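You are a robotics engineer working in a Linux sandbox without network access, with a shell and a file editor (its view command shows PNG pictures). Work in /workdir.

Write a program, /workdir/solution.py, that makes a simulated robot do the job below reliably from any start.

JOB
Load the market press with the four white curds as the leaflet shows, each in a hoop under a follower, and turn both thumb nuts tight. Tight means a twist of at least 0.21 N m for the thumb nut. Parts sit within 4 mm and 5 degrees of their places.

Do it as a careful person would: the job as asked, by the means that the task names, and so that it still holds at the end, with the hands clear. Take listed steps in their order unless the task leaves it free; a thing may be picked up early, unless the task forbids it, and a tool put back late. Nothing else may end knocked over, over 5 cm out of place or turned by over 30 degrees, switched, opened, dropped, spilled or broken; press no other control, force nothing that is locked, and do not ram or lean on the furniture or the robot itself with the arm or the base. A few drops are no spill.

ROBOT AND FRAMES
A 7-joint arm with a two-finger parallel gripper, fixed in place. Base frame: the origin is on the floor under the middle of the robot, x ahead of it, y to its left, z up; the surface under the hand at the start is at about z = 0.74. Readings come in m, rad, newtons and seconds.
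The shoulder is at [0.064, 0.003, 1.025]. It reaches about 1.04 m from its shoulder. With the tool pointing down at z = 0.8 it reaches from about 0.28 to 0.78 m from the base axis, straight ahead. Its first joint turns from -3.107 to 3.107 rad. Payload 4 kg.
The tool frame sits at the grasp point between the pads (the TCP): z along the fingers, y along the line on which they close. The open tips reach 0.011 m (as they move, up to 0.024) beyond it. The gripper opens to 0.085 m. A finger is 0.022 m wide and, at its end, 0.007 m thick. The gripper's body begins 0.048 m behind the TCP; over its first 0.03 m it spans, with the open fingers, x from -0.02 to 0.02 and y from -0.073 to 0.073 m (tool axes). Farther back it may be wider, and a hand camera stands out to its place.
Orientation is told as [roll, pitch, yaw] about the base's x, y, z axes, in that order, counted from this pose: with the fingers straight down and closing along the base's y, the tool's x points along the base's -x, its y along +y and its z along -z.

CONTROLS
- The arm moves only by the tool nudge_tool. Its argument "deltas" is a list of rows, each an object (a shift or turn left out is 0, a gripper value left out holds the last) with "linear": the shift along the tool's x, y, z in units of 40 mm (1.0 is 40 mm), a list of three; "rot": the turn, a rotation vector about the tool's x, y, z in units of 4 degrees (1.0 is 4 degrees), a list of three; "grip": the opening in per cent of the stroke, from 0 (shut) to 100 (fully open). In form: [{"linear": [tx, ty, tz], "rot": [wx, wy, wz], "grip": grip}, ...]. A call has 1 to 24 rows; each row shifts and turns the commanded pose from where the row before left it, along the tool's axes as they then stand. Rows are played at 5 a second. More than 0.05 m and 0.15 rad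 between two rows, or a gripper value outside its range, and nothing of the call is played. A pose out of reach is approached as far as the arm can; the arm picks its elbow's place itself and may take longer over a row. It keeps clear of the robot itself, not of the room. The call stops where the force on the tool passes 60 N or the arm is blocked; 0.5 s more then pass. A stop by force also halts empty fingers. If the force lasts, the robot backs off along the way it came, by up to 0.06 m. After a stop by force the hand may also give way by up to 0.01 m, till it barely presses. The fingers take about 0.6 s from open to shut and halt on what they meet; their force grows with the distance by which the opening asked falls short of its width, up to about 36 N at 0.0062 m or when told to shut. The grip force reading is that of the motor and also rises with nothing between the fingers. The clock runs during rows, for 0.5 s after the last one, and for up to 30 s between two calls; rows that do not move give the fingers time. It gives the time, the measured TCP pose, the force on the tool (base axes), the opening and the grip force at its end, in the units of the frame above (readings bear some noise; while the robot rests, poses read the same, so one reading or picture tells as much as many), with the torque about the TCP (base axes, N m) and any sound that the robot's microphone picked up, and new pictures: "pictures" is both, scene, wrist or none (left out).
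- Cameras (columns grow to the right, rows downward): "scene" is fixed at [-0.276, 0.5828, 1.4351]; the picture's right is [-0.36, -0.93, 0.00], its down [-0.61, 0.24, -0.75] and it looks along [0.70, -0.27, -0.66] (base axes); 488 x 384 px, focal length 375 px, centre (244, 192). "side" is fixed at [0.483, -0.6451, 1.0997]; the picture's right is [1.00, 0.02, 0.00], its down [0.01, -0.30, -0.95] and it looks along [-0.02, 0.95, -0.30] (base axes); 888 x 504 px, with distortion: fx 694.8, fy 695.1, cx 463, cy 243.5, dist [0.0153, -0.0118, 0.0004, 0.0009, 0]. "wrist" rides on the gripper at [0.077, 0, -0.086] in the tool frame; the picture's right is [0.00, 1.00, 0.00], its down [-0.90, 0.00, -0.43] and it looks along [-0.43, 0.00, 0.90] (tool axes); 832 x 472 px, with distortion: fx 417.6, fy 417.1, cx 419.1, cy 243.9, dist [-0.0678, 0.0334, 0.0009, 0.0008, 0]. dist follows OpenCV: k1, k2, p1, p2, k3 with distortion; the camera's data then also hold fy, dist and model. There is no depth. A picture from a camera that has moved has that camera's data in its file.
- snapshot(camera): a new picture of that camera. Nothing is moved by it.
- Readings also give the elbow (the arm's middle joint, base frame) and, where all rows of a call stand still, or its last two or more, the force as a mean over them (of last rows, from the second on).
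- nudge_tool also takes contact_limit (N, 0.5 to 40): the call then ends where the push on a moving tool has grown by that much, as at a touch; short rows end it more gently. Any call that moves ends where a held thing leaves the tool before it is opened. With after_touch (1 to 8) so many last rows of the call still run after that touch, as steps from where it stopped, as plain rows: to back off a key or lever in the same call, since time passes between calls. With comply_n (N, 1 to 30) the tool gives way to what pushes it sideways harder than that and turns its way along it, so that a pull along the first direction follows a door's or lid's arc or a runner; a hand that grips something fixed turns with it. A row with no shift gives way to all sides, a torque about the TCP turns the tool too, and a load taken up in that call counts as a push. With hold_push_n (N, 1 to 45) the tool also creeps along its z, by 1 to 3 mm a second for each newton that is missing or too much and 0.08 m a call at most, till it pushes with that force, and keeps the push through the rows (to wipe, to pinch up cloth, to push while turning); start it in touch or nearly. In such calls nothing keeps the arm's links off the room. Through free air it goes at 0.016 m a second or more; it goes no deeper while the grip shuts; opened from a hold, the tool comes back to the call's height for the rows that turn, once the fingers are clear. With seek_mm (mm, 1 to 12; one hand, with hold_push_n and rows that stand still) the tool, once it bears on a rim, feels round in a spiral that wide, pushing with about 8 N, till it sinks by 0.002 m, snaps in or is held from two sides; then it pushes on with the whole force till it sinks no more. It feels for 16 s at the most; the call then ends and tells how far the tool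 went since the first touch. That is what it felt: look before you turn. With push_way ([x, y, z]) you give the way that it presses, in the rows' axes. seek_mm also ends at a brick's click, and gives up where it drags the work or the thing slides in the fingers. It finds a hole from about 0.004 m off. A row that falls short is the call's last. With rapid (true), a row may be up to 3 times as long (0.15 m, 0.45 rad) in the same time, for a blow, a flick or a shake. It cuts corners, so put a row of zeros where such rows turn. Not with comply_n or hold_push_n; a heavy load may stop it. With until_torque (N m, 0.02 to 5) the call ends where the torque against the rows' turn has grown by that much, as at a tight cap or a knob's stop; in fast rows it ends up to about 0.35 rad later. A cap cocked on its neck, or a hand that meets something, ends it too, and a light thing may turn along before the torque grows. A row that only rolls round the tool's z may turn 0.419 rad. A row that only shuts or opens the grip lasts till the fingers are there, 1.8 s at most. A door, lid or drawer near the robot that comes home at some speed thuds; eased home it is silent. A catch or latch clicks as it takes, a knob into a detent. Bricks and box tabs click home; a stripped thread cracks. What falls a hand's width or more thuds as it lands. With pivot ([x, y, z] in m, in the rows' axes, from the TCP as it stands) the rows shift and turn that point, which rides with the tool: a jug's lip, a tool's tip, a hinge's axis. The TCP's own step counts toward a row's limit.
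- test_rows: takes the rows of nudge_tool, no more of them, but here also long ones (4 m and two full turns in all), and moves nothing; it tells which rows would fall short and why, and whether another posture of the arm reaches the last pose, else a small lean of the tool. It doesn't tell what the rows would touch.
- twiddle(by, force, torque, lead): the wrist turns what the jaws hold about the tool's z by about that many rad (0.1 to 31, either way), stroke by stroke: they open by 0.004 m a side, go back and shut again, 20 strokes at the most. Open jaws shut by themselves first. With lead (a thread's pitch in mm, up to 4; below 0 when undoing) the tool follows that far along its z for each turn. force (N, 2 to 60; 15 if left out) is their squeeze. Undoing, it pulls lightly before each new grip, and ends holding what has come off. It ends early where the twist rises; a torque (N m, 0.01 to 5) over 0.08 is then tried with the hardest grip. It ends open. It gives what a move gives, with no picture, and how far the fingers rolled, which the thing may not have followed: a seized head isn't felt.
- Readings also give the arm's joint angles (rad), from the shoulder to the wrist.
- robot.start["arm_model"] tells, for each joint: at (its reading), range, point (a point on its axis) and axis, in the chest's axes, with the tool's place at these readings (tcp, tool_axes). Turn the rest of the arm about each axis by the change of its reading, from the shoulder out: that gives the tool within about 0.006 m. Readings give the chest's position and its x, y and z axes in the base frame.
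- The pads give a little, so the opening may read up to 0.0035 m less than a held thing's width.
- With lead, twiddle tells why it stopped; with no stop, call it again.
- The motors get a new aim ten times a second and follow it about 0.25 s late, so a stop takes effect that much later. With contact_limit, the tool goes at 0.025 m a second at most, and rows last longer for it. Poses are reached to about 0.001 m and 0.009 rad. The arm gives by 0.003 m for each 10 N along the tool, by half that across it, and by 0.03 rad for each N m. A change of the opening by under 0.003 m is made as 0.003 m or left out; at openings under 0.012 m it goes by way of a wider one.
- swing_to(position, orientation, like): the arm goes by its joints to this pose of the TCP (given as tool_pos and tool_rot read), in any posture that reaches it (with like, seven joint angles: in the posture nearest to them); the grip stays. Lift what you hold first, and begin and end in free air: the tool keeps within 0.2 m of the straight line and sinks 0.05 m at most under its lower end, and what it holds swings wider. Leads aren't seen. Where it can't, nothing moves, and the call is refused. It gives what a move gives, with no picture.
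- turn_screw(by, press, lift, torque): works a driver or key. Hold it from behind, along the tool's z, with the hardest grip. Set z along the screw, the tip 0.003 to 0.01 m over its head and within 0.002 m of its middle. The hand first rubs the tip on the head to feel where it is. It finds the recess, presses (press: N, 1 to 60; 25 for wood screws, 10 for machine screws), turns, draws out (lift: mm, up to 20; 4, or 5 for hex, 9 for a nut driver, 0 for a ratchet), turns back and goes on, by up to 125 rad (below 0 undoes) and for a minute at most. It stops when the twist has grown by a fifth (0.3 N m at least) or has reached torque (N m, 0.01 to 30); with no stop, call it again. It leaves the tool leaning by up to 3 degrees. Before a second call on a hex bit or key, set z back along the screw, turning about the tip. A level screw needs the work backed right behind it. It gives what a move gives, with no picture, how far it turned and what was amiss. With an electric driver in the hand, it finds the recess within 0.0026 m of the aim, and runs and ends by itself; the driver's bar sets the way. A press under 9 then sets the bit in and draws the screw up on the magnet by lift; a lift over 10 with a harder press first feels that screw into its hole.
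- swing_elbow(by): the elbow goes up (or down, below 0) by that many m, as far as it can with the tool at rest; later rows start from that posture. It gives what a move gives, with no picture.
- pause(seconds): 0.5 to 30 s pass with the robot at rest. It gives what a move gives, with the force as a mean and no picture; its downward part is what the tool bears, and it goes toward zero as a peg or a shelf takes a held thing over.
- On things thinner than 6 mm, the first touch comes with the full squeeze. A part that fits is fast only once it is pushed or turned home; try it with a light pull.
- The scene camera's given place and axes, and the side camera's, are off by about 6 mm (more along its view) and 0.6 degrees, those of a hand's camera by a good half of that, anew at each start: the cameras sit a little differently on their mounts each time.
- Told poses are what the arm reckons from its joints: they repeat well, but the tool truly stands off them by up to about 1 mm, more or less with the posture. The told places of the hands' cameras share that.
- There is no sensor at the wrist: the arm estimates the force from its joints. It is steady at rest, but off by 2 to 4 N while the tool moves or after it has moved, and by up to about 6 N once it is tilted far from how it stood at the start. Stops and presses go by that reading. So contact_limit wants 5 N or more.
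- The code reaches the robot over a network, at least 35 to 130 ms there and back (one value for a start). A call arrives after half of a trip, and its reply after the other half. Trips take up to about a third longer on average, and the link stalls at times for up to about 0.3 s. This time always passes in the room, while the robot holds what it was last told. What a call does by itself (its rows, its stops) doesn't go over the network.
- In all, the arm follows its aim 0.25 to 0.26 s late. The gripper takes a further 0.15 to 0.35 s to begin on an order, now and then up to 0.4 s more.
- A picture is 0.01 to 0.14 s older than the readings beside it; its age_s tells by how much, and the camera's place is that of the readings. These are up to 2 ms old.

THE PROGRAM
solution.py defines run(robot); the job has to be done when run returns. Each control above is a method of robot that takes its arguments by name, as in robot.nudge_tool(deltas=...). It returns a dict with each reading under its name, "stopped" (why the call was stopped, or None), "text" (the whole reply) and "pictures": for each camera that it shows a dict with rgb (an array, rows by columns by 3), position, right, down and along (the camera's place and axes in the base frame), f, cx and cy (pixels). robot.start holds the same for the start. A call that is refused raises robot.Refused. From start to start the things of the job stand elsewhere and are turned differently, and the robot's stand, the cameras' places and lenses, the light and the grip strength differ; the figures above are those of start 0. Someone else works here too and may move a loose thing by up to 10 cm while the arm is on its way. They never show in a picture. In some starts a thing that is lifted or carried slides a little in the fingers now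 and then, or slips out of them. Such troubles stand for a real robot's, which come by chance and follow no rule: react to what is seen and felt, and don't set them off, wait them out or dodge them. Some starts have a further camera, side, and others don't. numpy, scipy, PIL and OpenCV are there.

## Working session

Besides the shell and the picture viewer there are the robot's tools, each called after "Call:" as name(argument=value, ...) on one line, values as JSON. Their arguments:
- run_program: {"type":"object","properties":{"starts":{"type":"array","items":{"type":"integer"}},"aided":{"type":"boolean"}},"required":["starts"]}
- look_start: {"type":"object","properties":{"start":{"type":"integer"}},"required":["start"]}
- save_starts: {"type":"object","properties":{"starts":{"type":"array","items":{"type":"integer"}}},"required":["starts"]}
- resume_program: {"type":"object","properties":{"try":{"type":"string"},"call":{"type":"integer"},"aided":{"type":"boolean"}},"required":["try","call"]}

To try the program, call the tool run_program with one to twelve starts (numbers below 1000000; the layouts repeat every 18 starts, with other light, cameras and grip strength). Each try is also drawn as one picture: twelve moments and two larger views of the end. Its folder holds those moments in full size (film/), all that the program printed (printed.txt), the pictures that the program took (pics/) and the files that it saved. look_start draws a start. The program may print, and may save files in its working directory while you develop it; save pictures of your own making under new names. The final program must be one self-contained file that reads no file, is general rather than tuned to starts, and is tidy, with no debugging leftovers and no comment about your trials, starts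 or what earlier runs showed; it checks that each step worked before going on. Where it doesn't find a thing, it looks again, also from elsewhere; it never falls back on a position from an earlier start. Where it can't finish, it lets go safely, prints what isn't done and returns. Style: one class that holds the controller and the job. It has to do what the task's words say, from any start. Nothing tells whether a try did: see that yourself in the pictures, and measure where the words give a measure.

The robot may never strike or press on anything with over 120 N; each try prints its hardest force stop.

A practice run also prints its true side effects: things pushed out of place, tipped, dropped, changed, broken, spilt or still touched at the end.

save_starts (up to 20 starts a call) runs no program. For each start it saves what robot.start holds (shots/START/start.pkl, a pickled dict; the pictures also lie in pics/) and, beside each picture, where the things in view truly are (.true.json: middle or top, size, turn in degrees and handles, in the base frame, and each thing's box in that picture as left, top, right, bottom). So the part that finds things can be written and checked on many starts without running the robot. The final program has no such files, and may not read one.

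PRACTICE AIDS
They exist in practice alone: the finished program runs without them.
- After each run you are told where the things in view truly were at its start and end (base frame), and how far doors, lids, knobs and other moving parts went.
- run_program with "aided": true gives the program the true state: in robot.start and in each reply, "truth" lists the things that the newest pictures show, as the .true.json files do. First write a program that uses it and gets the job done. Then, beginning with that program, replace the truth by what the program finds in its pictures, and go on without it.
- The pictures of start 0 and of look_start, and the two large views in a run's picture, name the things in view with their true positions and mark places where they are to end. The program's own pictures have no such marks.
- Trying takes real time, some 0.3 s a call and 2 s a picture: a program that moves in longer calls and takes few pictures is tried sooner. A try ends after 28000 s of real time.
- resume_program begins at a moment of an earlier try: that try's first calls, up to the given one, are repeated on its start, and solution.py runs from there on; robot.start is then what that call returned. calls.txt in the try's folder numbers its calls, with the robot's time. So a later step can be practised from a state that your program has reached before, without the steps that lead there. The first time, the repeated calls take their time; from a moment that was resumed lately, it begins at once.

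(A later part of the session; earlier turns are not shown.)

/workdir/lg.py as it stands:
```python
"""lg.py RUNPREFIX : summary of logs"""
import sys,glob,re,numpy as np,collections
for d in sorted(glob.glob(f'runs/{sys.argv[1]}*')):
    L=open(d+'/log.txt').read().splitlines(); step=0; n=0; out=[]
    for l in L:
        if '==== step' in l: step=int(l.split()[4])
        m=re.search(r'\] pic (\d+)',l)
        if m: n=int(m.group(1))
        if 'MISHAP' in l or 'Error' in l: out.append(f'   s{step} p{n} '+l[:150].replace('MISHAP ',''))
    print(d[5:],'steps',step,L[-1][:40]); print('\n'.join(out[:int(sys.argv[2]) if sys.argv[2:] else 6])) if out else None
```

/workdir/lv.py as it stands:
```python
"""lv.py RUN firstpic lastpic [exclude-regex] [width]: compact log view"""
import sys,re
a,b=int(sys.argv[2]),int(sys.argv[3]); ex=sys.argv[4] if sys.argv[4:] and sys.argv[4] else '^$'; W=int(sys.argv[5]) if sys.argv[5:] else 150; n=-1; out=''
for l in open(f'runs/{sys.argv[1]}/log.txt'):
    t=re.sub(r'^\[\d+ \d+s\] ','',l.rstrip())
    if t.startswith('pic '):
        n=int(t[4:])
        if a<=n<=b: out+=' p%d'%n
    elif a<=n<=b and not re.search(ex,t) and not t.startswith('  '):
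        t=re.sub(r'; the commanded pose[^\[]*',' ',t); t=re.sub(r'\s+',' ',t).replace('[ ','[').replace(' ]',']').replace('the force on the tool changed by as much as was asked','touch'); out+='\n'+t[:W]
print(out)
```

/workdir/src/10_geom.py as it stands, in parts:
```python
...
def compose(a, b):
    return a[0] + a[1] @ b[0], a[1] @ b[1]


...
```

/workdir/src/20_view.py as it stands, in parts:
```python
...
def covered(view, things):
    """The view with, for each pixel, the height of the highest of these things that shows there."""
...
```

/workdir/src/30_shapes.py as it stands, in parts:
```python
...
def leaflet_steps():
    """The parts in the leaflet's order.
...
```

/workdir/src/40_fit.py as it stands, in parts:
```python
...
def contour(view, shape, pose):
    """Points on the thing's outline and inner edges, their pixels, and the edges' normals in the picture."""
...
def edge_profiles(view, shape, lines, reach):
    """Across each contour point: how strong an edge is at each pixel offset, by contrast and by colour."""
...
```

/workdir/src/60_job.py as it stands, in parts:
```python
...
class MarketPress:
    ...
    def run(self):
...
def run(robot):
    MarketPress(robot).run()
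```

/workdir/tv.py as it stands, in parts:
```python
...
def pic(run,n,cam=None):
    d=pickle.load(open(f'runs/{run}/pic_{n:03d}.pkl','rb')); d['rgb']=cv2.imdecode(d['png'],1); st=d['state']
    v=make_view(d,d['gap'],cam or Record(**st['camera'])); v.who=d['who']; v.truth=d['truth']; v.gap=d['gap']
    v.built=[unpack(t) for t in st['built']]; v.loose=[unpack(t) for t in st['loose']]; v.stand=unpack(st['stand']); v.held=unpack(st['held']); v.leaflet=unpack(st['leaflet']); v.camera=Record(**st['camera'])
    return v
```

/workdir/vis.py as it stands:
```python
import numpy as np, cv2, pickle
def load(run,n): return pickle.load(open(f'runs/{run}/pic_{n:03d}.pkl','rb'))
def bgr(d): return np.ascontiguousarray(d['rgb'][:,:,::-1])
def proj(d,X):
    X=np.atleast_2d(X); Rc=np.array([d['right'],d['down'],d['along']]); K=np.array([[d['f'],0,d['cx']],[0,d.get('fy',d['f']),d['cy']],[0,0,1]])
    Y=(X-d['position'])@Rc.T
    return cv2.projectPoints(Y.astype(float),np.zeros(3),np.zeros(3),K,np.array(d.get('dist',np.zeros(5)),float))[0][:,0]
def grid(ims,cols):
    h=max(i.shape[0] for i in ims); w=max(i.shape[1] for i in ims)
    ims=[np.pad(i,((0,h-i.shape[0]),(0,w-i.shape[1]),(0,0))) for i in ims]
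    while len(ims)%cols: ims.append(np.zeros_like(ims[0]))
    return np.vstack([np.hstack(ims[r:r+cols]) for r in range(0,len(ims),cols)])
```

Call:
run_program(starts=[4,9,10,11,13,14,15,17,39,34], aided=false)

```text
start 4: the program ran to its end; ended at 922 s after 728 calls; force stops 0; side effects: qp beam is still touched; picture: runs/022_start4/film.png
truly, at the start (base frame, m): press stand middle [0.419, 0.441, 0.85], turned -117.0 degrees; drain plank middle [0.749, 0.313, 0.76], turned 50.0 degrees; cheese hoop middle [0.25, 0.811, 0.777], turned 171.0 degrees; white curd middle [0.458, 0.169, 0.766], turned 9.0 degrees; wooden follower middle [0.341, 0.641, 0.765], turned -53.0 degrees; cheese hoop middle [0.159, 0.759, 0.777], turned -143.0 degrees; white curd middle [0.502, 0.256, 0.769], turned -157.0 degrees; wooden follower middle [0.273, 0.589, 0.765], turned -53.0 degrees; drain plank middle [0.639, 0.109, 0.76], turned 172.0 degrees; cheese hoop middle [0.288, 0.711, 0.777], turned -53.0 degrees; white curd middle [0.576, 0.325, 0.769], turned -50.0 degrees; wooden follower middle [0.217, 0.512, 0.765], turned 173.0 degrees; cheese hoop middle [0.217, 0.644, 0.777], turned -50.0 degrees; white curd middle [0.629, 0.378, 0.769], turned 103.0 degrees; wooden follower middle [0.151, 0.607, 0.765], turned -53.0 degrees; pressing bar middle [0.094, 0.563, 0.76], turned -53.0 degrees
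truly, at the end (base frame, m): press stand middle [0.419, 0.441, 0.85], turned -117.0 degrees; drain plank middle [0.419, 0.44, 0.847], turned 63.0 degrees; cheese hoop middle [0.401, 0.402, 0.878], turned 54.0 degrees; white curd middle [0.439, 0.477, 0.876], turned 95.0 degrees; wooden follower middle [0.438, 0.477, 0.91], turned -68.0 degrees; cheese hoop middle [0.439, 0.478, 0.878], turned -172.0 degrees; white curd middle [0.399, 0.402, 0.788], turned -165.0 degrees; wooden follower middle [0.398, 0.403, 0.822], turned -101.0 degrees; drain plank middle [0.418, 0.441, 0.759], turned -118.0 degrees; cheese hoop middle [0.438, 0.478, 0.79], turned 48.0 degrees; white curd middle [0.438, 0.477, 0.788], turned 24.0 degrees; wooden follower middle [0.401, 0.403, 0.91], turned 156.0 degrees; cheese hoop middle [0.398, 0.403, 0.79], turned -38.0 degrees; white curd middle [0.401, 0.402, 0.876], turned 131.0 degrees; wooden follower middle [0.438, 0.478, 0.822], turned -110.0 degrees; pressing bar middle [0.34, 0.528, 1.035], turned -116.0 degrees
Trying again: the arm did not get through (stopped in row 3: the arm was blocked (arm near the robot's body); the commanded pose is now the measured one).
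Trying again: the arm did not get through (stopped in row 2: the arm was blocked (arm near the robot's body); the commanded pose is now the measured one).
Trying again: the curd slipped in the fingers.
Trying again: the arm did not get through (out of reach).
Trying again: the arm did not get through (out of reach).
Trying again: the arm did not get through (out of reach).
Trying again: the arm did not get through (out of reach).
Trying again: the arm did not get through (out of reach).
Trying again: the arm did not get through (out of reach).
Trying again: the arm did not get through (out of reach).
Trying again: the arm did not get through (out of reach).
Trying again: the arm did not get through (out of reach).
Stopped: the arm did not get through (out of reach). Not done: put in a bar, put in a thumb nut, put in a thumb nut, tighten the thumb nuts.
Trying again: there is no room to set the bar down.
Trying again: there is no room to set the bar down.

start 9: the program ran to its end; ended at 1405 s after 983 calls; force stops 0; side effects: none; picture: runs/022_start9/film.png
truly, at the start (base frame, m): press stand middle [0.536, -0.034, 0.85], turned 85.0 degrees; drain plank middle [0.452, -0.361, 0.76], turned 5.0 degrees; cheese hoop middle [0.598, 0.425, 0.777], turned 163.0 degrees; white curd middle [0.309, -0.274, 0.769], turned -118.0 degrees; wooden follower middle [0.583, 0.168, 0.765], turned 105.0 degrees; cheese hoop middle [0.499, 0.384, 0.777], turned -89.0 degrees; white curd middle [0.405, -0.267, 0.769], turned -85.0 degrees; wooden follower middle [0.501, 0.208, 0.765], turned -89.0 degrees; drain plank middle [0.533, -0.481, 0.759], turned -10.0 degrees; cheese hoop middle [0.586, 0.297, 0.777], turned -89.0 degrees; white curd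 middle [0.489, -0.234, 0.769], turned 108.0 degrees; wooden follower middle [0.415, 0.207, 0.765], turned -89.0 degrees; cheese hoop middle [0.5, 0.296, 0.777], turned -89.0 degrees; white curd middle [0.591, -0.241, 0.769], turned -94.0 degrees; wooden follower middle [0.414, 0.295, 0.765], turned -89.0 degrees; pressing bar middle [0.322, 0.228, 0.759], turned 102.0 degrees
truly, at the end (base frame, m): press stand middle [0.536, -0.034, 0.85], turned 85.0 degrees; drain plank middle [0.534, -0.033, 0.759], turned -95.0 degrees; cheese hoop middle [0.532, -0.075, 0.878], turned 168.0 degrees; white curd middle [0.532, -0.076, 0.876], turned -104.0 degrees; wooden follower middle [0.532, -0.076, 0.91], turned 49.0 degrees; cheese hoop middle [0.531, -0.075, 0.79], turned -82.0 degrees; white curd middle [0.537, 0.011, 0.788], turned -12.0 degrees; wooden follower middle [0.538, 0.008, 0.91], turned -85.0 degrees; drain plank middle [0.535, -0.034, 0.847], turned 86.0 degrees; cheese hoop middle [0.538, 0.01, 0.79], turned -174.0 degrees; white curd middle [0.531, -0.075, 0.788], turned 93.0 degrees; wooden follower middle [0.531, -0.074, 0.822], turned -166.0 degrees; cheese hoop middle [0.538, 0.007, 0.878], turned -73.0 degrees; white curd middle [0.537, 0.006, 0.876], turned -52.0 degrees; wooden follower middle [0.538, 0.01, 0.822], turned 175.0 degrees; pressing bar middle [0.537, -0.035, 0.935], turned 85.0 degrees
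Trying again: a curd lies outside the press.
The press is loaded and both thumb nuts are tight.

start 10: the program ran to its end; ended at 768 s after 579 calls; force stops 0; side effects: none; picture: runs/022_start10/film.png
truly, at the start (base frame, m): press stand middle [0.44, 0.402, 0.85], turned -139.0 degrees; drain plank middle [0.654, 0.147, 0.76], turned 47.0 degrees; cheese hoop middle [0.21, 0.791, 0.772], turned 9.0 degrees; white curd middle [0.502, 0.09, 0.769], turned 170.0 degrees; wooden follower middle [0.359, 0.586, 0.765], turned -46.0 degrees; cheese hoop middle [0.145, 0.669, 0.777], turned -46.0 degrees; white curd middle [0.557, 0.184, 0.769], turned -43.0 degrees; wooden follower middle [0.267, 0.542, 0.765], turned -46.0 degrees; drain plank middle [0.692, 0.007, 0.759], turned 72.0 degrees; cheese hoop middle [0.298, 0.683, 0.777], turned 163.0 degrees; white curd middle [0.61, 0.241, 0.769], turned -43.0 degrees; wooden follower middle [0.23, 0.462, 0.765], turned -86.0 degrees; cheese hoop middle [0.206, 0.606, 0.777], turned -46.0 degrees; white curd middle [0.639, 0.311, 0.769], turned 88.0 degrees; wooden follower middle [0.144, 0.546, 0.765], turned -46.0 degrees; pressing bar middle [0.108, 0.481, 0.76], turned 137.0 degrees
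truly, at the end (base frame, m): press stand middle [0.44, 0.402, 0.85], turned -139.0 degrees; drain plank middle [0.441, 0.403, 0.847], turned 41.0 degrees; cheese hoop middle [0.359, 0.502, 0.767], turned -79.0 degrees; white curd middle [0.408, 0.376, 0.788], turned 163.0 degrees; wooden follower middle [0.359, 0.586, 0.765], turned -46.0 degrees; cheese hoop middle [0.472, 0.431, 0.79], turned -24.0 degrees; white curd middle [0.474, 0.431, 0.788], turned 20.0 degrees; wooden follower middle [0.407, 0.376, 0.822], turned -116.0 degrees; drain plank middle [0.44, 0.403, 0.759], turned 41.0 degrees; cheese hoop middle [0.409, 0.376, 0.878], turned -95.0 degrees; white curd middle [0.61, 0.241, 0.769], turned -43.0 degrees; wooden follower middle [0.472, 0.431, 0.822], turned -76.0 degrees; cheese hoop middle [0.408, 0.376, 0.79], turned -134.0 degrees; white curd middle [0.639, 0.311, 0.769], turned 88.0 degrees; wooden follower middle [0.144, 0.546, 0.765], turned -46.0 degrees; pressing bar middle [0.108, 0.481, 0.76], turned 137.0 degrees
Trying again: the plank in the press is not where it was.
Trying again: the plank in the press is not where it was.
Trying again: the plank in the press is not where it was.
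Trying again: the plank in the press is not where it was.
Trying again: the plank in the press is not where it was.
Trying again: the plank in the press is not where it was.
Trying again: the plank in the press is not where it was.
Trying again: the plank in the press is not where it was.
Trying again: the plank in the press is not where it was.
Stopped: the plank in the press is not where it was. Not done: put in a hoop, put in a curd, put in a curd, put in a follower, put in a follower, put in a bar, put in a thumb nut, put in a thumb nut, tighten the thumb nuts.

start 11: the program ran to its end; ended at 1352 s after 995 calls; force stops 0; side effects: none; picture: runs/022_start11/film.png
truly, at the start (base frame, m): press stand middle [0.439, -0.122, 0.85], turned -29.0 degrees; drain plank middle [0.464, -0.469, 0.76], turned -3.0 degrees; cheese hoop middle [0.547, 0.254, 0.777], turned -91.0 degrees; white curd middle [0.367, -0.349, 0.769], turned -9.0 degrees; wooden follower middle [0.525, 0.057, 0.765], turned -41.0 degrees; cheese hoop middle [0.461, 0.256, 0.777], turned -91.0 degrees; white curd middle [0.431, -0.37, 0.769], turned -93.0 degrees; wooden follower middle [0.438, 0.073, 0.765], turned 110.0 degrees; drain plank middle [0.486, -0.564, 0.76], turned -178.0 degrees; cheese hoop middle [0.545, 0.166, 0.777], turned -91.0 degrees; white curd middle [0.509, -0.375, 0.769], turned -93.0 degrees; wooden follower middle [0.371, 0.082, 0.765], turned -91.0 degrees; cheese hoop middle [0.459, 0.168, 0.777], turned -91.0 degrees; white curd middle [0.591, -0.358, 0.769], turned 142.0 degrees; wooden follower middle [0.373, 0.17, 0.765], turned -91.0 degrees; pressing bar middle [0.301, 0.172, 0.76], turned -91.0 degrees
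truly, at the end (base frame, m): press stand middle [0.44, -0.122, 0.85], turned -29.0 degrees; drain plank middle [0.44, -0.121, 0.847], turned 151.0 degrees; cheese hoop middle [0.403, -0.102, 0.79], turned -110.0 degrees; white curd middle [0.476, -0.142, 0.788], turned -30.0 degrees; wooden follower middle [0.476, -0.142, 0.822], turned -40.0 degrees; cheese hoop middle [0.476, -0.142, 0.79], turned -11.0 degrees; white curd middle [0.404, -0.101, 0.876], turned -63.0 degrees; wooden follower middle [0.478, -0.142, 0.91], turned 82.0 degrees; drain plank middle [0.44, -0.122, 0.759], turned 151.0 degrees; cheese hoop middle [0.477, -0.141, 0.878], turned -132.0 degrees; white curd middle [0.403, -0.104, 0.788], turned -48.0 degrees; wooden follower middle [0.404, -0.101, 0.91], turned -120.0 degrees; cheese hoop middle [0.403, -0.101, 0.878], turned -100.0 degrees; white curd middle [0.478, -0.141, 0.876], turned 159.0 degrees; wooden follower middle [0.403, -0.102, 0.822], turned -111.0 degrees; pressing bar middle [0.44, -0.122, 0.935], turned 151.0 degrees
The press is loaded and both thumb nuts are tight.

start 13: the program ran to its end; ended at 221 s after 144 calls; force stops 0; side effects: qp drain0 is still touched; picture: runs/022_start13/film.png
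truly, at the start (base frame, m): press stand middle [0.439, 0.391, 0.85], turned 158.0 degrees; drain plank middle [0.613, 0.108, 0.76], turned 45.0 degrees; cheese hoop middle [0.149, 0.702, 0.777], turned -44.0 degrees; white curd middle [0.418, 0.134, 0.765], turned -30.0 degrees; wooden follower middle [0.283, 0.599, 0.765], turned -153.0 degrees; cheese hoop middle [0.09, 0.64, 0.777], turned -44.0 degrees; white curd middle [0.528, 0.138, 0.769], turned 86.0 degrees; wooden follower middle [0.226, 0.546, 0.765], turned 45.0 degrees; drain plank middle [0.675, 0.047, 0.76], turned 45.0 degrees; cheese hoop middle [0.213, 0.642, 0.777], turned -44.0 degrees; white curd middle [0.728, 0.228, 0.765], turned -177.0 degrees; wooden follower middle [0.144, 0.459, 0.765], turned 129.0 degrees; cheese hoop middle [0.154, 0.579, 0.777], turned -44.0 degrees; white curd middle [0.648, 0.302, 0.766], turned -169.0 degrees; wooden follower middle [0.094, 0.517, 0.765], turned -44.0 degrees; pressing bar middle [0.044, 0.465, 0.76], turned -44.0 degrees
truly, at the end (base frame, m): press stand middle [0.439, 0.391, 0.85], turned 158.0 degrees; drain plank middle [0.531, 0.47, 1.038], turned -19.0 degrees; cheese hoop middle [0.149, 0.702, 0.777], turned -44.0 degrees; white curd middle [0.418, 0.134, 0.765], turned -30.0 degrees; wooden follower middle [0.283, 0.599, 0.765], turned -153.0 degrees; cheese hoop middle [0.09, 0.64, 0.777], turned -44.0 degrees; white curd middle [0.528, 0.138, 0.769], turned 86.0 degrees; wooden follower middle [0.226, 0.546, 0.765], turned 45.0 degrees; drain plank middle [0.683, 0.075, 0.76], turned 45.0 degrees; cheese hoop middle [0.213, 0.642, 0.777], turned -44.0 degrees; white curd middle [0.728, 0.228, 0.765], turned -177.0 degrees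; wooden follower middle [0.144, 0.459, 0.765], turned 129.0 degrees; cheese hoop middle [0.154, 0.579, 0.777], turned -44.0 degrees; white curd middle [0.648, 0.302, 0.766], turned -169.0 degrees; wooden follower middle [0.094, 0.517, 0.765], turned -44.0 degrees; pressing bar middle [0.044, 0.465, 0.76], turned -44.0 degrees
Trying again: the plank is not where it was.
Trying again: the plank slipped in the fingers.
Trying again: the plank slipped out of the fingers.
Trying again: the arm did not get through (out of reach).
Trying again: the arm did not get through (out of reach).
Trying again: the arm did not get through (out of reach).
Trying again: the arm did not get through (out of reach).
Trying again: the arm did not get through (out of reach).
Trying again: the arm did not get through (out of reach).
Stopped: the arm did not get through (out of reach). Not done: put in a plank, put in a hoop, put in a hoop, put in a curd, put in a curd, put in a follower, put in a follower, put in a plank, put in a hoop, put in a hoop, put in a curd, put in a curd, put in a follower, put in a follower, put in a bar, put in a thumb nut, put in a thumb nut, tighten the thumb nuts.
Trying again: there is no room to set the plank down.
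Trying again: there is no room to set the plank down.

start 14: the program ran to its end; ended at 1620 s after 1165 calls; force stops 0; side effects: none; picture: runs/022_start14/film.png
truly, at the start (base frame, m): press stand middle [0.413, 0.021, 0.85], turned 58.0 degrees; drain plank middle [0.461, -0.293, 0.76], turned 0.0 degrees; cheese hoop middle [0.588, 0.466, 0.774], turned -62.0 degrees; white curd middle [0.344, -0.196, 0.769], turned -90.0 degrees; wooden follower middle [0.597, 0.21, 0.762], turned 159.0 degrees; cheese hoop middle [0.494, 0.424, 0.777], turned -151.0 degrees; white curd middle [0.297, -0.266, 0.765], turned 119.0 degrees; wooden follower middle [0.486, 0.261, 0.765], turned -57.0 degrees; drain plank middle [0.398, -0.397, 0.76], turned -15.0 degrees; cheese hoop middle [0.585, 0.353, 0.777], turned 13.0 degrees; white curd middle [0.485, -0.218, 0.769], turned 7.0 degrees; wooden follower middle [0.398, 0.228, 0.765], turned -73.0 degrees; cheese hoop middle [0.471, 0.344, 0.777], turned -88.0 degrees; white curd middle [0.558, -0.216, 0.769], turned -111.0 degrees; wooden follower middle [0.385, 0.34, 0.765], turned -88.0 degrees; pressing bar middle [0.313, 0.337, 0.76], turned -88.0 degrees
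truly, at the end (base frame, m): press stand middle [0.414, 0.022, 0.85], turned 58.0 degrees; drain plank middle [0.415, 0.023, 0.847], turned 57.0 degrees; cheese hoop middle [0.438, 0.06, 0.878], turned -58.0 degrees; white curd middle [0.391, -0.014, 0.788], turned -37.0 degrees; wooden follower middle [0.438, 0.06, 0.909], turned 135.0 degrees; cheese hoop middle [0.393, -0.012, 0.878], turned -164.0 degrees; white curd middle [0.437, 0.061, 0.875], turned 120.0 degrees; wooden follower middle [0.389, -0.016, 0.822], turned -64.0 degrees; drain plank middle [0.413, 0.022, 0.759], turned 57.0 degrees; cheese hoop middle [0.436, 0.058, 0.79], turned -98.0 degrees; white curd middle [0.393, -0.011, 0.876], turned 31.0 degrees; wooden follower middle [0.437, 0.057, 0.822], turned -85.0 degrees; cheese hoop middle [0.39, -0.014, 0.791], turned -113.0 degrees; white curd middle [0.435, 0.056, 0.788], turned -75.0 degrees; wooden follower middle [0.394, -0.011, 0.909], turned -140.0 degrees; pressing bar middle [0.416, 0.022, 0.934], turned -122.0 degrees
Trying again: the hoop slipped in the fingers.
Trying again: the hoop slipped out of the fingers.
Trying again: the thumb nut caught on its way down.
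Trying again: the thumb nut had to be set down for a new hold.
The press is loaded and both thumb nuts are tight.

start 15: the program ran to its end; ended at 1767 s after 1039 calls; force stops 0; side effects: none; picture: runs/022_start15/film.png
truly, at the start (base frame, m): press stand middle [0.413, 0.289, 0.85], turned 150.0 degrees; drain plank middle [0.684, 0.108, 0.76], turned 45.0 degrees; cheese hoop middle [0.257, 0.705, 0.777], turned -54.0 degrees; white curd middle [0.488, 0.073, 0.765], turned 55.0 degrees; wooden follower middle [0.366, 0.563, 0.765], turned -46.0 degrees; cheese hoop middle [0.182, 0.63, 0.777], turned -46.0 degrees; white curd middle [0.602, 0.158, 0.769], turned 36.0 degrees; wooden follower middle [0.324, 0.495, 0.765], turned -107.0 degrees; drain plank middle [0.795, 0.089, 0.76], turned 50.0 degrees; cheese hoop middle [0.32, 0.636, 0.777], turned 5.0 degrees; white curd middle [0.652, 0.215, 0.769], turned 39.0 degrees; wooden follower middle [0.237, 0.454, 0.765], turned -25.0 degrees; cheese hoop middle [0.244, 0.567, 0.777], turned -46.0 degrees; white curd middle [0.684, 0.323, 0.766], turned -20.0 degrees; wooden follower middle [0.182, 0.507, 0.765], turned -46.0 degrees; pressing bar middle [0.13, 0.457, 0.76], turned -46.0 degrees
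truly, at the end (base frame, m): press stand middle [0.413, 0.289, 0.85], turned 150.0 degrees; drain plank middle [0.414, 0.29, 0.759], turned -30.0 degrees; cheese hoop middle [0.379, 0.317, 0.881], turned -17.0 degrees; white curd middle [0.488, 0.072, 0.765], turned 55.0 degrees; wooden follower middle [0.377, 0.311, 0.822], turned -7.0 degrees; cheese hoop middle [0.45, 0.269, 0.79], turned -25.0 degrees; white curd middle [0.378, 0.311, 0.788], turned 122.0 degrees; wooden follower middle [0.449, 0.27, 0.822], turned -157.0 degrees; drain plank middle [0.413, 0.289, 0.847], turned -30.0 degrees; cheese hoop middle [0.45, 0.268, 0.878], turned -66.0 degrees; white curd middle [0.449, 0.269, 0.788], turned 28.0 degrees; wooden follower middle [0.237, 0.454, 0.765], turned -25.0 degrees; cheese hoop middle [0.377, 0.311, 0.79], turned -95.0 degrees; white curd middle [0.684, 0.323, 0.766], turned -20.0 degrees; wooden follower middle [0.182, 0.507, 0.765], turned -46.0 degrees; pressing bar middle [0.13, 0.457, 0.76], turned -46.0 degrees
Trying again: the hoop does not sit in its place.
Trying again: no hoop was found.
Trying again: no hoop was found.
Trying again: no hoop was found.
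Trying again: no hoop was found.
Trying again: no hoop was found.
Trying again: no hoop was found.
Trying again: no hoop was found.
Trying again: no hoop was found.
Stopped: no hoop was found. Not done: put in a hoop, put in a curd, put in a curd, put in a follower, put in a follower, put in a bar, put in a thumb nut, put in a thumb nut, tighten the thumb nuts.

start 17: the program ran to its end; ended at 266 s after 167 calls; force stops 0; side effects: qp drain0 is still touched; picture: runs/022_start17/film.png
truly, at the start (base frame, m): press stand middle [0.468, 0.406, 0.85], turned -92.0 degrees; drain plank middle [0.689, 0.191, 0.76], turned 45.0 degrees; cheese hoop middle [0.256, 0.822, 0.777], turned -84.0 degrees; white curd middle [0.587, 0.251, 0.769], turned 43.0 degrees; wooden follower middle [0.366, 0.662, 0.765], turned -54.0 degrees; cheese hoop middle [0.191, 0.736, 0.777], turned -42.0 degrees; white curd middle [0.568, 0.082, 0.765], turned -126.0 degrees; wooden follower middle [0.321, 0.617, 0.765], turned -42.0 degrees; drain plank middle [0.777, 0.12, 0.76], turned -119.0 degrees; cheese hoop middle [0.314, 0.74, 0.777], turned -42.0 degrees; white curd middle [0.649, 0.287, 0.769], turned -45.0 degrees; wooden follower middle [0.263, 0.554, 0.765], turned -42.0 degrees; cheese hoop middle [0.256, 0.677, 0.777], turned -42.0 degrees; white curd middle [0.51, 0.174, 0.769], turned 88.0 degrees; wooden follower middle [0.198, 0.613, 0.765], turned -42.0 degrees; pressing bar middle [0.149, 0.56, 0.76], turned -42.0 degrees
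truly, at the end (base frame, m): press stand middle [0.468, 0.406, 0.85], turned -92.0 degrees; drain plank middle [0.575, 0.443, 1.047], turned 88.0 degrees; cheese hoop middle [0.256, 0.822, 0.777], turned -84.0 degrees; white curd middle [0.587, 0.251, 0.769], turned 43.0 degrees; wooden follower middle [0.366, 0.662, 0.765], turned -54.0 degrees; cheese hoop middle [0.191, 0.736, 0.777], turned -42.0 degrees; white curd middle [0.568, 0.082, 0.765], turned -126.0 degrees; wooden follower middle [0.321, 0.617, 0.765], turned -42.0 degrees; drain plank middle [0.777, 0.12, 0.76], turned -119.0 degrees; cheese hoop middle [0.314, 0.74, 0.777], turned -42.0 degrees; white curd middle [0.649, 0.287, 0.769], turned -45.0 degrees; wooden follower middle [0.263, 0.554, 0.765], turned -42.0 degrees; cheese hoop middle [0.256, 0.677, 0.777], turned -42.0 degrees; white curd middle [0.51, 0.174, 0.769], turned 88.0 degrees; wooden follower middle [0.198, 0.613, 0.765], turned -42.0 degrees; pressing bar middle [0.149, 0.56, 0.76], turned -42.0 degrees
Trying again: the plank slipped in the fingers.
Trying again: the plank slipped out of the fingers.
Trying again: the arm did not get through (out of reach).
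Trying again: the arm did not get through (out of reach).
Trying again: the arm did not get through (out of reach).
Trying again: the arm did not get through (out of reach).
Trying again: the arm did not get through (out of reach).
Trying again: the arm did not get through (out of reach).
Trying again: the arm did not get through (out of reach).
Stopped: the arm did not get through (out of reach). Not done: put in a plank, put in a hoop, put in a hoop, put in a curd, put in a curd, put in a follower, put in a follower, put in a plank, put in a hoop, put in a hoop, put in a curd, put in a curd, put in a follower, put in a follower, put in a bar, put in a thumb nut, put in a thumb nut, tighten the thumb nuts.
Trying again: there is no room to set the plank down.
Trying again: there is no room to set the plank down.

start 39: the program ran to its end; ended at 1511 s after 1052 calls; force stops 0; side effects: none; picture: runs/022_start39/film.png
truly, at the start (base frame, m): press stand middle [0.461, -0.074, 0.85], turned -61.0 degrees; drain plank middle [0.544, -0.401, 0.76], turned -176.0 degrees; cheese hoop middle [0.519, 0.349, 0.777], turned -147.0 degrees; white curd middle [0.313, -0.277, 0.769], turned -26.0 degrees; wooden follower middle [0.57, 0.127, 0.762], turned 40.0 degrees; cheese hoop middle [0.434, 0.323, 0.777], turned -90.0 degrees; white curd middle [0.297, -0.401, 0.769], turned 143.0 degrees; wooden follower middle [0.255, 0.376, 0.761], turned -169.0 degrees; drain plank middle [0.426, -0.483, 0.76], turned 5.0 degrees; cheese hoop middle [0.572, 0.242, 0.774], turned 78.0 degrees; white curd middle [0.402, -0.306, 0.769], turned 8.0 degrees; wooden follower middle [0.367, 0.139, 0.765], turned 156.0 degrees; cheese hoop middle [0.434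, 0.235, 0.777], turned -90.0 degrees; white curd middle [0.573, -0.304, 0.766], turned -27.0 degrees; wooden follower middle [0.348, 0.235, 0.765], turned -90.0 degrees; pressing bar middle [0.251, 0.174, 0.758], turned 100.0 degrees
truly, at the end (base frame, m): press stand middle [0.461, -0.074, 0.85], turned -60.0 degrees; drain plank middle [0.462, -0.074, 0.846], turned 119.0 degrees; cheese hoop middle [0.442, -0.037, 0.79], turned 163.0 degrees; white curd middle [0.482, -0.108, 0.875], turned 14.0 degrees; wooden follower middle [0.439, -0.035, 0.909], turned -3.0 degrees; cheese hoop middle [0.482, -0.11, 0.79], turned -45.0 degrees; white curd middle [0.481, -0.108, 0.788], turned -176.0 degrees; wooden follower middle [0.482, -0.109, 0.822], turned 60.0 degrees; drain plank middle [0.461, -0.073, 0.759], turned -61.0 degrees; cheese hoop middle [0.44, -0.036, 0.878], turned 43.0 degrees; white curd middle [0.444, -0.038, 0.788], turned 137.0 degrees; wooden follower middle [0.483, -0.108, 0.909], turned 125.0 degrees; cheese hoop middle [0.483, -0.11, 0.878], turned -166.0 degrees; white curd middle [0.44, -0.036, 0.875], turned -45.0 degrees; wooden follower middle [0.442, -0.037, 0.821], turned -140.0 degrees; pressing bar middle [0.461, -0.074, 0.934], turned -61.0 degrees
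The press is loaded and both thumb nuts are tight.

start 34: the program ran to its end; ended at 869 s after 648 calls; force stops 0; side effects: none; picture: runs/022_start34/film.png
truly, at the start (base frame, m): press stand middle [0.367, -0.066, 0.85], turned 113.0 degrees; drain plank middle [0.392, -0.412, 0.76], turned 175.0 degrees; cheese hoop middle [0.546, 0.382, 0.772], turned 151.0 degrees; white curd middle [0.223, -0.279, 0.763], turned -96.0 degrees; wooden follower middle [0.547, 0.12, 0.765], turned 123.0 degrees; cheese hoop middle [0.424, 0.325, 0.777], turned -87.0 degrees; white curd middle [0.359, -0.271, 0.769], turned 152.0 degrees; wooden follower middle [0.434, 0.147, 0.765], turned -90.0 degrees; drain plank middle [0.41, -0.494, 0.76], turned 0.0 degrees; cheese hoop middle [0.547, 0.243, 0.777], turned -120.0 degrees; white curd middle [0.449, -0.31, 0.769], turned -90.0 degrees; wooden follower middle [0.348, 0.147, 0.765], turned -90.0 degrees; cheese hoop middle [0.434, 0.235, 0.777], turned -90.0 degrees; white curd middle [0.572, -0.282, 0.766], turned 128.0 degrees; wooden follower middle [0.348, 0.235, 0.765], turned -90.0 degrees; pressing bar middle [0.276, 0.235, 0.76], turned -90.0 degrees
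truly, at the end (base frame, m): press stand middle [0.367, -0.066, 0.85], turned 113.0 degrees; drain plank middle [0.367, -0.065, 0.759], turned -67.0 degrees; cheese hoop middle [0.352, -0.027, 0.878], turned 43.0 degrees; white curd middle [0.509, -0.21, 0.759], turned -81.0 degrees; wooden follower middle [0.384, -0.102, 0.822], turned 87.0 degrees; cheese hoop middle [0.384, -0.103, 0.79], turned -62.0 degrees; white curd middle [0.351, -0.029, 0.788], turned 163.0 degrees; wooden follower middle [0.434, 0.147, 0.765], turned -90.0 degrees; drain plank middle [0.368, -0.066, 0.847], turned -67.0 degrees; cheese hoop middle [0.351, -0.027, 0.79], turned -167.0 degrees; white curd middle [0.383, -0.103, 0.788], turned -80.0 degrees; wooden follower middle [0.348, 0.147, 0.765], turned -90.0 degrees; cheese hoop middle [0.384, -0.105, 0.878], turned -157.0 degrees; white curd middle [0.384, -0.105, 0.876], turned -100.0 degrees; wooden follower middle [0.352, -0.027, 0.822], turned -156.0 degrees; pressing bar middle [0.276, 0.235, 0.76], turned -90.0 degrees
Trying again: the hoop in the press is not where it was.
Trying again: the hoop in the press is not where it was.
Trying again: the hoop in the press is not where it was.
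Trying again: the hoop in the press is not where it was.
Trying again: the hoop in the press is not where it was.
Trying again: the hoop in the press is not where it was.
Trying again: the hoop in the press is not where it was.
Trying again: the hoop in the press is not where it was.
Trying again: the hoop in the press is not where it was.
Stopped: the hoop in the press is not where it was. Not done: put in a curd, put in a follower, put in a follower, put in a bar, put in a thumb nut, put in a thumb nut, tighten the thumb nuts.
```

```bash
cd /workdir; sort -k2 -n mem.log | head -2; awk 'NR%40==0' mem.log | tr '\n' ';'; echo; python3 lg.py 022 4 | cut -c1-170
```

```text
07:03:34 1341 1.14
07:04:34 1408 1.03
07:00:44 1711 2.40;07:07:25 1410 0.59;07:14:06 1819 0.41;07:20:46 1859 0.31;07:27:27 1831 0.12;07:34:08 1842 0.41;07:40:48 2250 0.25;07:47:29 2480 0.23;07:54:10 2510 0.14;08:00:50 2467 0.13;08:07:31 2506 0.11;08:14:11 2693 0.22;08:20:52 3162 0.02;08:27:33 3156 0.04;08:34:14 3640 0.09;
022_start10 steps 9 [579 768s] end real 2315
   s9 p134 [462 643s] the plank in the press is not where it was
   s9 p138 [474 655s] the plank in the press is not where it was
   s9 p142 [486 667s] the plank in the press is not where it was
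   s9 p146 [498 679s] the plank in the press is not where it was
022_start11 steps 17 [995 1352s] end real 4607
022_start13 steps 0 [144 221s] end real 621
   s0 p10 [38 85s] the plank is not where it was
   s0 p16 [61 117s] the plank slipped in the fingers
   s0 p17 [63 118s] the plank slipped out of the fingers
   s0 p29 [105 191s] the arm did not get through (out of reach)
022_start14 steps 17 [1165 1620s] end real 5597
   s1 p26 [95 161s] the hoop slipped in the fingers
   s1 p27 [97 162s] the hoop slipped out of the fingers
   s16 p228 [787 1035s] the thumb nut caught on its way down
   s16 p229 [794 1046s] the thumb nut had to be set down for a new hold
022_start15 steps 9 [1039 1767s] end real 4601
   s9 p138 [471 669s] the hoop does not sit in its place
   s9 p164 [550 815s] no hoop was found
   s9 p184 [611 933s] no hoop was found
   s9 p204 [672 1059s] no hoop was found
022_start17 steps 0 [167 266s] end real 697
   s0 p12 [45 95s] the plank slipped in the fingers
   s0 p13 [47 96s] the plank slipped out of the fingers
   s0 p30 [103 196s] the arm did not get through (out of reach)
   s0 p32 [110 204s] the arm did not get through (out of reach)
022_start34 steps 11 [648 869s] end real 2485
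   s11 p150 [531 708s] the hoop in the press is not where it was
   s11 p154 [543 725s] the hoop in the press is not where it was
   s11 p158 [555 739s] the hoop in the press is not where it was
   s11 p162 [567 755s] the hoop in the press is not where it was
022_start39 steps 17 [1052 1511s] end real 5273
022_start4 steps 14 [726 922s] end real 2650
   s0 p0 [2 3s] the arm did not get through (stopped in row 3: the arm was blocked (arm near the robot's body); the commanded pose is now the measured o
   s0 p0 [5 5s] the arm did not get through (stopped in row 2: the arm was blocked (arm near the robot's body); the commanded pose is now the measured o
   s4 p62 [229 337s] the curd slipped in the fingers
   s14 p185 [648 854s] the arm did not get through (out of reach)
022_start9 steps 17 [983 1405s] end real 4707
   s17 p257 [970 1382s] a curd lies outside the press
```

```bash
cd /workdir && sed -n '12,90p' runs/022_start17/log.txt | grep -v "pic " | cut -c1-200 | head -48
```

```text
[33 78s] seen plank [775 120 757] t0 0.94; curd [586 251 769] t0 0.89; curd [648 287 769] t0 0.84; plank [688 191 757] t0 0.82; curd [569  83 769] t10 0.77
[33 78s] grasp plank 0.16 0.0244 0.08 [0.278 0.636 0.772 0.503 0.    0.   ] [0.023 0.    0.016] [0. 0. 0.]
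[35 84s] grip 0.08 0.0799 0.2
[37 85s] close [ 0.2 -0.2  0. ] [0. 0. 0.] 0.88 1.0
[41 91s] between [-0.2 -0.2 -0.5] [-0.3  0.2 -0. ] 1.0
[42 92s] grip 0.044 0.0559 20.3
[44 94s] shut [-0.7  0.2  0.8] [ 0.1 -0.5  0.1] 1.0
[45 95s] halt stopped in row 5: the held thing left the tool; the commanded pose is now the measured one [ -0.4  -0.4 -17.1] [ 0.   0.1 -0.1] [-1.6, -0.6, -0.5] 0.0444
[45 95s] MISHAP the plank slipped in the fingers
[47 96s] in hand [-0.7 -0.2 19.8] [ -0.1 -14.8   0.1] 0.36 [21.585  0.072 36.15 ] 0.0444 0.1
[47 96s] MISHAP the plank slipped out of the fingers
[55 107s] placed [ 0.3 -0.1 -0. ] [-0.8 -0.2  0.9] 0.09
[67 124s] seen thumb nut [133 652 750] t0 1.01; bar [148 559 760] t0 0.96; curd [510 174 769] t0 0.91; follower [262 553 765] t0 0.83; follower [197 613 765] t0 0.81; curd [586 251 769] t0 0.77; curd 
[79 150s] seen hoop [254 677 777] t0 1.03; hoop [189 736 777] t0 1.02; hoop [312 740 777] t0 1.02; bar [148 560 760] t0 1.01; hoop [254 822 777] t0 0.99; thumb nut [129 707 760] t0 0.94; curd [510 173
[85 168s] seen plank [776 120 757] t0 0.94; curd [586 251 769] t0 0.89; curd [648 287 769] t0 0.84; plank [688 191 757] t0 0.82; curd [567  83 766] t16 0.81
[85 168s] grasp plank 0.16 0.0243 0.08 [0.278 0.636 0.772 0.506 0.    0.   ] [0.023 0.    0.016] [0. 0. 0.]
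[87 175s] grip 0.08 0.0804 0.0
[89 176s] close [-0.1 -0.2  0. ] [-0.  0.  0.] 0.88 1.0
[93 182s] between [-0.  -0.4 -0.3] [-0.2  0.1 -0. ] 1.0
[94 183s] grip 0.044 0.0559 20.8
[96 184s] shut [-0.8  0.2  0.9] [ 0.1 -0.6  0.1] 1.0
[99 187s] in hand [-0.  0. -0.] [-0. -0.  0.] 0.97 [22.214  0.204 16.489] 0.0559 20.6
[99 187s] release 0.15 0.0165 0.0007 [ 0.757  0.559  0.773  0.785  0.007 -0.008]
[103 196s] halt None [-35.9   8.3   0.7] [ 0.1 -0.1 -0.2] [-1.5, 0.0, -0.8] 0.0559
[103 196s] MISHAP the arm did not get through (out of reach)
[105 197s] in hand [-0.  0. -0.] [-0.1  0.  -0. ] 0.94 [22.201  0.247 16.451] 0.0559 20.5
[106 198s] release 0.15 0.0165 0.0007 [ 0.757  0.559  0.773  0.784  0.008 -0.006]
[110 204s] halt None [-36.1   6.8   0.2] [-0.   0.   0.2] [-1.4, -0.7, -1.3] 0.0559
[110 204s] MISHAP the arm did not get through (out of reach)
[112 205s] in hand [-0.  0. -0.] [-0.1  0.  -0. ] 0.96 [22.176  0.26  16.409] 0.0559 21.3
[113 206s] release 0.15 0.0166 0.0007 [ 0.757  0.559  0.773  0.784  0.009 -0.005]
[117 212s] halt None [-38.7   8.1  -1. ] [-0.  -0.  -0.3] [-1.2, 0.5, -0.4] 0.0559
[117 212s] MISHAP the arm did not get through (out of reach)
[119 214s] in hand [-0.  0.  0.] [-0.1 -0.  -0. ] 0.95 [22.137  0.267 16.418] 0.0559 20.7
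[120 215s] release 0.15 0.0165 0.0007 [ 0.757  0.559  0.773  0.784  0.01  -0.005]
[124 221s] halt None [-37.7   8.1  -0.3] [0.1 0.1 0.1] [-1.0, 0.0, -2.5] 0.0559
[124 221s] MISHAP the arm did not get through (out of reach)
[126 222s] in hand [-0.  0. -0.] [-0.1 -0.  -0. ] 0.97 [22.096  0.274 16.395] 0.0559 20.8
[127 223s] release 0.15 0.0165 0.0007 [ 0.757  0.559  0.773  0.784  0.011 -0.005]
[131 229s] halt None [-36.9   7.6  -0.4] [-0.1 -0.   0.1] [-1.6, -1.5, -0.8] 0.0559
[131 229s] MISHAP the arm did not get through (out of reach)
[133 230s] in hand [-0.1 -0.   4.3] [ 0.  -3.6  0. ] 0.95 [21.987  0.24  20.724] 0.0559 20.6
[134 231s] release 0.67 0.0079 0.0007 [ 0.755  0.558  0.776  0.785  0.056 -0.05 ]
[138 238s] halt None [-14.9   3.8  -0.7] [ 0.  -0.1  0.1] [-0.9, -1.3, -1.5] 0.0559
[138 238s] MISHAP the arm did not get through (out of reach)
```

```bash
cd /workdir && python3 lv.py 022_start10 124 138 "seen|grip " 130; echo; python3 lv.py 022_start34 141 154 "seen|grip " 130; echo; python3 lv.py 022_start15 128 140 "seen|grip " 130
```

```text
 p124 p125
placed [-0.7 0. -1.7] [0.7 -0.6 0.] 0.69
==== step 9 real 1727 p126 p127
grasp hoop 1.26 0.05 0.08000000000000002 [1.382 0.802 0.791 0.045 0.01 -0.381] [0.007 0. 0.019] [0. 0.611 0.] p128
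close [0.1 0.1 -0.6] [0.1 0.2 -0.1] 0.89 0.88 p129
between [-0.2 -0.1 -0.1] [-0. -0. 0.] 0.6 p130
shut [-0.8 0.5 -0.2] [0.1 -0.2 -0.] 0.45 p131
in hand [-0.1 -0. 0.2] [-0. 0. 0.] 0.58 [-6.047 0.523 19.339] 0.0545 4.7
release 0.04 0.0207 0.0007 [0.801 0.59 0.898 0.44 0.26 -0.555] p132
in hand [-0. 0. 0.] [0. 0.1 -0.] 0.61 [-6.081 0.526 19.387] 0.0545 4.8
guide [-0.9 0.4 -0.] [-0. 0. 0.2] 0.2 p133 p134
stand [0.3 -0.2 0.] [0. 0. 0.2] 0.76
MISHAP the plank in the press is not where it was p135
in hand [0. 0. -0.2] [0. -0.1 -0.] 0.58 [-6.08 0.539 19.22] 0.0545 4.6
release 0.04 0.0207 0.0007 [0.809 0.59 0.898 -0.439 -0.263 -0.556] p136
in hand [-9.4 -0.2 13.2] [-0. 1.3 -0.1] 0.66 [-15.485 0.348 32.433] 0.0545 5.2
guide [-0.3 -0. -0.] [-0. 0. -0.] 0.21 p137 p138
stand [-0.1 0.2 0.] [-0. -0. -0.1] 0.74
MISHAP the plank in the press is not where it was

 p141
placed [0.7 -0.9 1.2] [0. 0.3 -0.] 0.81
==== step 11 real 1782 p142 p143
grasp curd 2.12 0.05 0.07 [-1. 0.333 0.772 0.921 -0.587 0.539] [0.01 0. 0.017] [0. 0.785 0.] p144
close [0.1 -0. 0.2] [0. 0.2 -0.] 0.88 0.84 p145
between [0.6 0.1 -0.] [0.1 -0. -0.1] 0.77
settled 0.042 2.4 p146
shut [0. 0.1 0.4] [-0.2 -0.3 0.1] 0.65 p147
in hand [0.1 -0.1 0.1] [-0. 0.2 -0.] 0.9 [-4.872 0.029 19.37] 0.0416 1.3
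release 0.44 0.0428 0.0388 [-0.122 0.288 0.932 1.048 0.682 -0.391] p148
in hand [-0.2 0. 0.2] [-0.1 -0.1 0.] 0.91 [-5.093 0.056 19.59] 0.0416 1.8
guide [0. 0. 0.] [0. 0. 0.] 0.0 p149 p150
stand [-0.2 -0.1 0.1] [-0. 0. 0.2] 0.69
MISHAP the hoop in the press is not where it was p151
in hand [-0. -0. -0.2] [-0. -0. 0.] 0.75 [-5.093 0.015 19.423] 0.0416 1.7
release 0.44 0.0426 0.0386 [-0.123 0.288 0.932 1.053 0.686 -0.388] p152
in hand [-0.1 0. 0.1] [-0.1 -0.2 0.] 0.89 [-5.168 0.057 19.5] 0.0416 1.3
guide [0. 0. 0.] [0. 0. 0.] 0.0 p153 p154
stand [0. -0. 0.1] [0. 0. -0.] 0.72
MISHAP the hoop in the press is not where it was

 p128
close [0. -0.3 -0.] [-0. 0. 0.] 0.89 0.72 p129
between [0.1 -0.4 -0.] [0.2 -0.1 -0.] 0.65 p130
shut [-1.1 0.3 0.2] [-0.3 1. 0.1] 0.74 p131
in hand [-0. 0.1 0.2] [0. -0. 0.] 0.88 [-2.338 0.359 21.334] 0.0556 13.1
release 0.09 0.0243 0.0007 [0.778 0.444 0.9 1.143 0.113 -0.048] p132
in hand [-0. 0. 0.3] [0.1 -0.4 0.] 0.86 [-2.377 0.368 21.653] 0.0556 14.0
guide [2.2 2.5 -0.] [-0. 0. 1.1] 0.56
error [3.7 2.8 -113.8] [0.3 0.2 0.1] p133
in hand [0. 0.1 -0.] [-0.1 -0. -0.] 0.78 [-2.374 0.453 21.635] 0.0556 13.7
guide [-1.1 0.6 -0.] [-0. 0. 0.] 0.38
error [-0.6 0.4 -11.7] [-0.2 0.2 0.1] p134
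in hand [0. -0. -0.] [0. -0. 0.] 0.76 [-2.374 0.451 21.628] 0.0556 13.0
guide [0.8 0.6 0.] [0. 0. -1.1] 0.42
error [1.3 1.7 -0.6] [-0.1 -0.3 0.1] p135
in hand [-0. -0. 0.] [0. 0. 0.] 0.78 [-2.375 0.402 21.633] 0.0556 13.7
guide [0.7 1.6 0.] [0. -0. 1.] 0.35
error [0.4 0.8 0.1] [0.4 0.2 0.1]
lowered True [0.8 1. 1.9] [0.1 0.4 -0.] [-0.1, -2.0, 1.8] p136
in hand [0. -0. -0.1] [0.3 -0.7 0.] 0.75 [-2.365 0.391 21.564] 0.0556 13.9
miss [-0.05 0.268 1.54] p137 p138
placed [1.7 -0.7 1.2] [-6.8 -0.3 0.1] 0.84
MISHAP the hoop does not sit in its place p139 p140
placed [-0.2 0.1 2.7] [-6.1 2.3 -0.] 0.87
```

```bash
cd /workdir && cat show.py crop.py | head -60
```

```text
from tv import *
run=sys.argv[1]; ims=[]; cols=2; sc=0.8; ov=True
for a in sys.argv[2:]:
    if a[0]=='c': cols=int(a[1:]); continue
    if a[0]=='s': sc=float(a[1:]); continue
    if a=='raw': ov=False; continue
    v=pic(run,int(a)); items=[]
    if ov and v.held: items.append((v.held.shape,compose(v.tool,v.held.grip)))
    if ov and v.built: items.append((v.built[-1].shape,v.built[-1].pose))
    im=cv2.resize(draw(v,items),None,fx=sc,fy=sc,interpolation=cv2.INTER_AREA); cv2.putText(im,a,(5,20),0,0.7,(0,255,255),2); ims.append(im)
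cv2.imwrite('v/a.png',grid(ims,cols))
"""crop.py [cN] [sSIZE] [ov] RUN n:x,y,w ..."""
from tv import *
ims=[]; cols=4; size=380; ov=False
for a in sys.argv[1:]:
    if a=='ov': ov=True; continue
    if a[0]=='c': cols=int(a[1:]); continue
    if a[0]=='s': size=int(a[1:]); continue
    if '_' in a: run=a; continue
    n,*r=a.split(':'); x,y,w=map(int,r[0].split(',')) if r else (420,280,140)
    v=pic(run,int(n)); items=[]
    if ov:
        nx=pic(run,int(n)+1)
        if v.held: h=nx.held or v.held; items.append((as_held(h.shape,v.gap),compose(v.tool,h.grip)))
        items+=[(t.shape,t.pose) for t in nx.built[-3:]]
    k=size/2/w; im=draw(v,items,k); x,y,w=int(x*k),int(y*k),size//2
    im=np.pad(im,((w,w),(w,w),(0,0)))[y:y+2*w,x:x+2*w].copy(); cv2.putText(im,n,(5,20),0,0.7,(0,255,255),2); ims.append(im)
cv2.imwrite('v/a.png',grid(ims,cols))
```

```bash
cd /workdir && cat > sh2.py <<'E'
"""sh2.py [cN] [sF] RUN n.. : overlay guide"""
from tv import *
ims=[]; cols=2; sc=0.7; steps=leaflet_steps()
for a in sys.argv[1:]:
    if a[0]=='c': cols=int(a[1:]); continue
    if a[0]=='s': sc=float(a[1:]); continue
    if '_' in a: run=a; continue
    v=pic(run,int(a)); st=steps[len(v.built)]; g=v.built[st.guide] if st.guide is not None else v.stand
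    held=[Record(shape=v.held.shape,pose=compose(v.tool,v.held.grip))] if v.held else []
    c=covered(v,[t for t in v.built+[v.stand] if t is not g]+held)
    L=contour(c,g.shape,g.pose); con,step,free=edge_profiles(c,g.shape,L,3)
    im=np.ascontiguousarray(v.rgb[:,:,::-1]); near=con[:,2:5].max(1); ok=(near>0.5)&(near>=0.9*con.max(1))
    for u,f,k in zip(L.pixels,free,ok): cv2.circle(im,tuple(np.round(u).astype(int).tolist()),2 if f else 1,((0,255,0) if k else (0,0,255)) if f else (255,0,0),-1)
    im=cv2.resize(im,None,fx=sc,fy=sc,interpolation=cv2.INTER_AREA); cv2.putText(im,run[4:]+' '+a+' n%d'%free.sum(),(5,20),0,0.6,(0,255,255),2); ims.append(im)
cv2.imwrite('v/a.png',grid(ims,cols))
E
python3 sh2.py 022_start10 132 136 022_start34 148 022_start15 132 133 135
```

```text
(no output)
```

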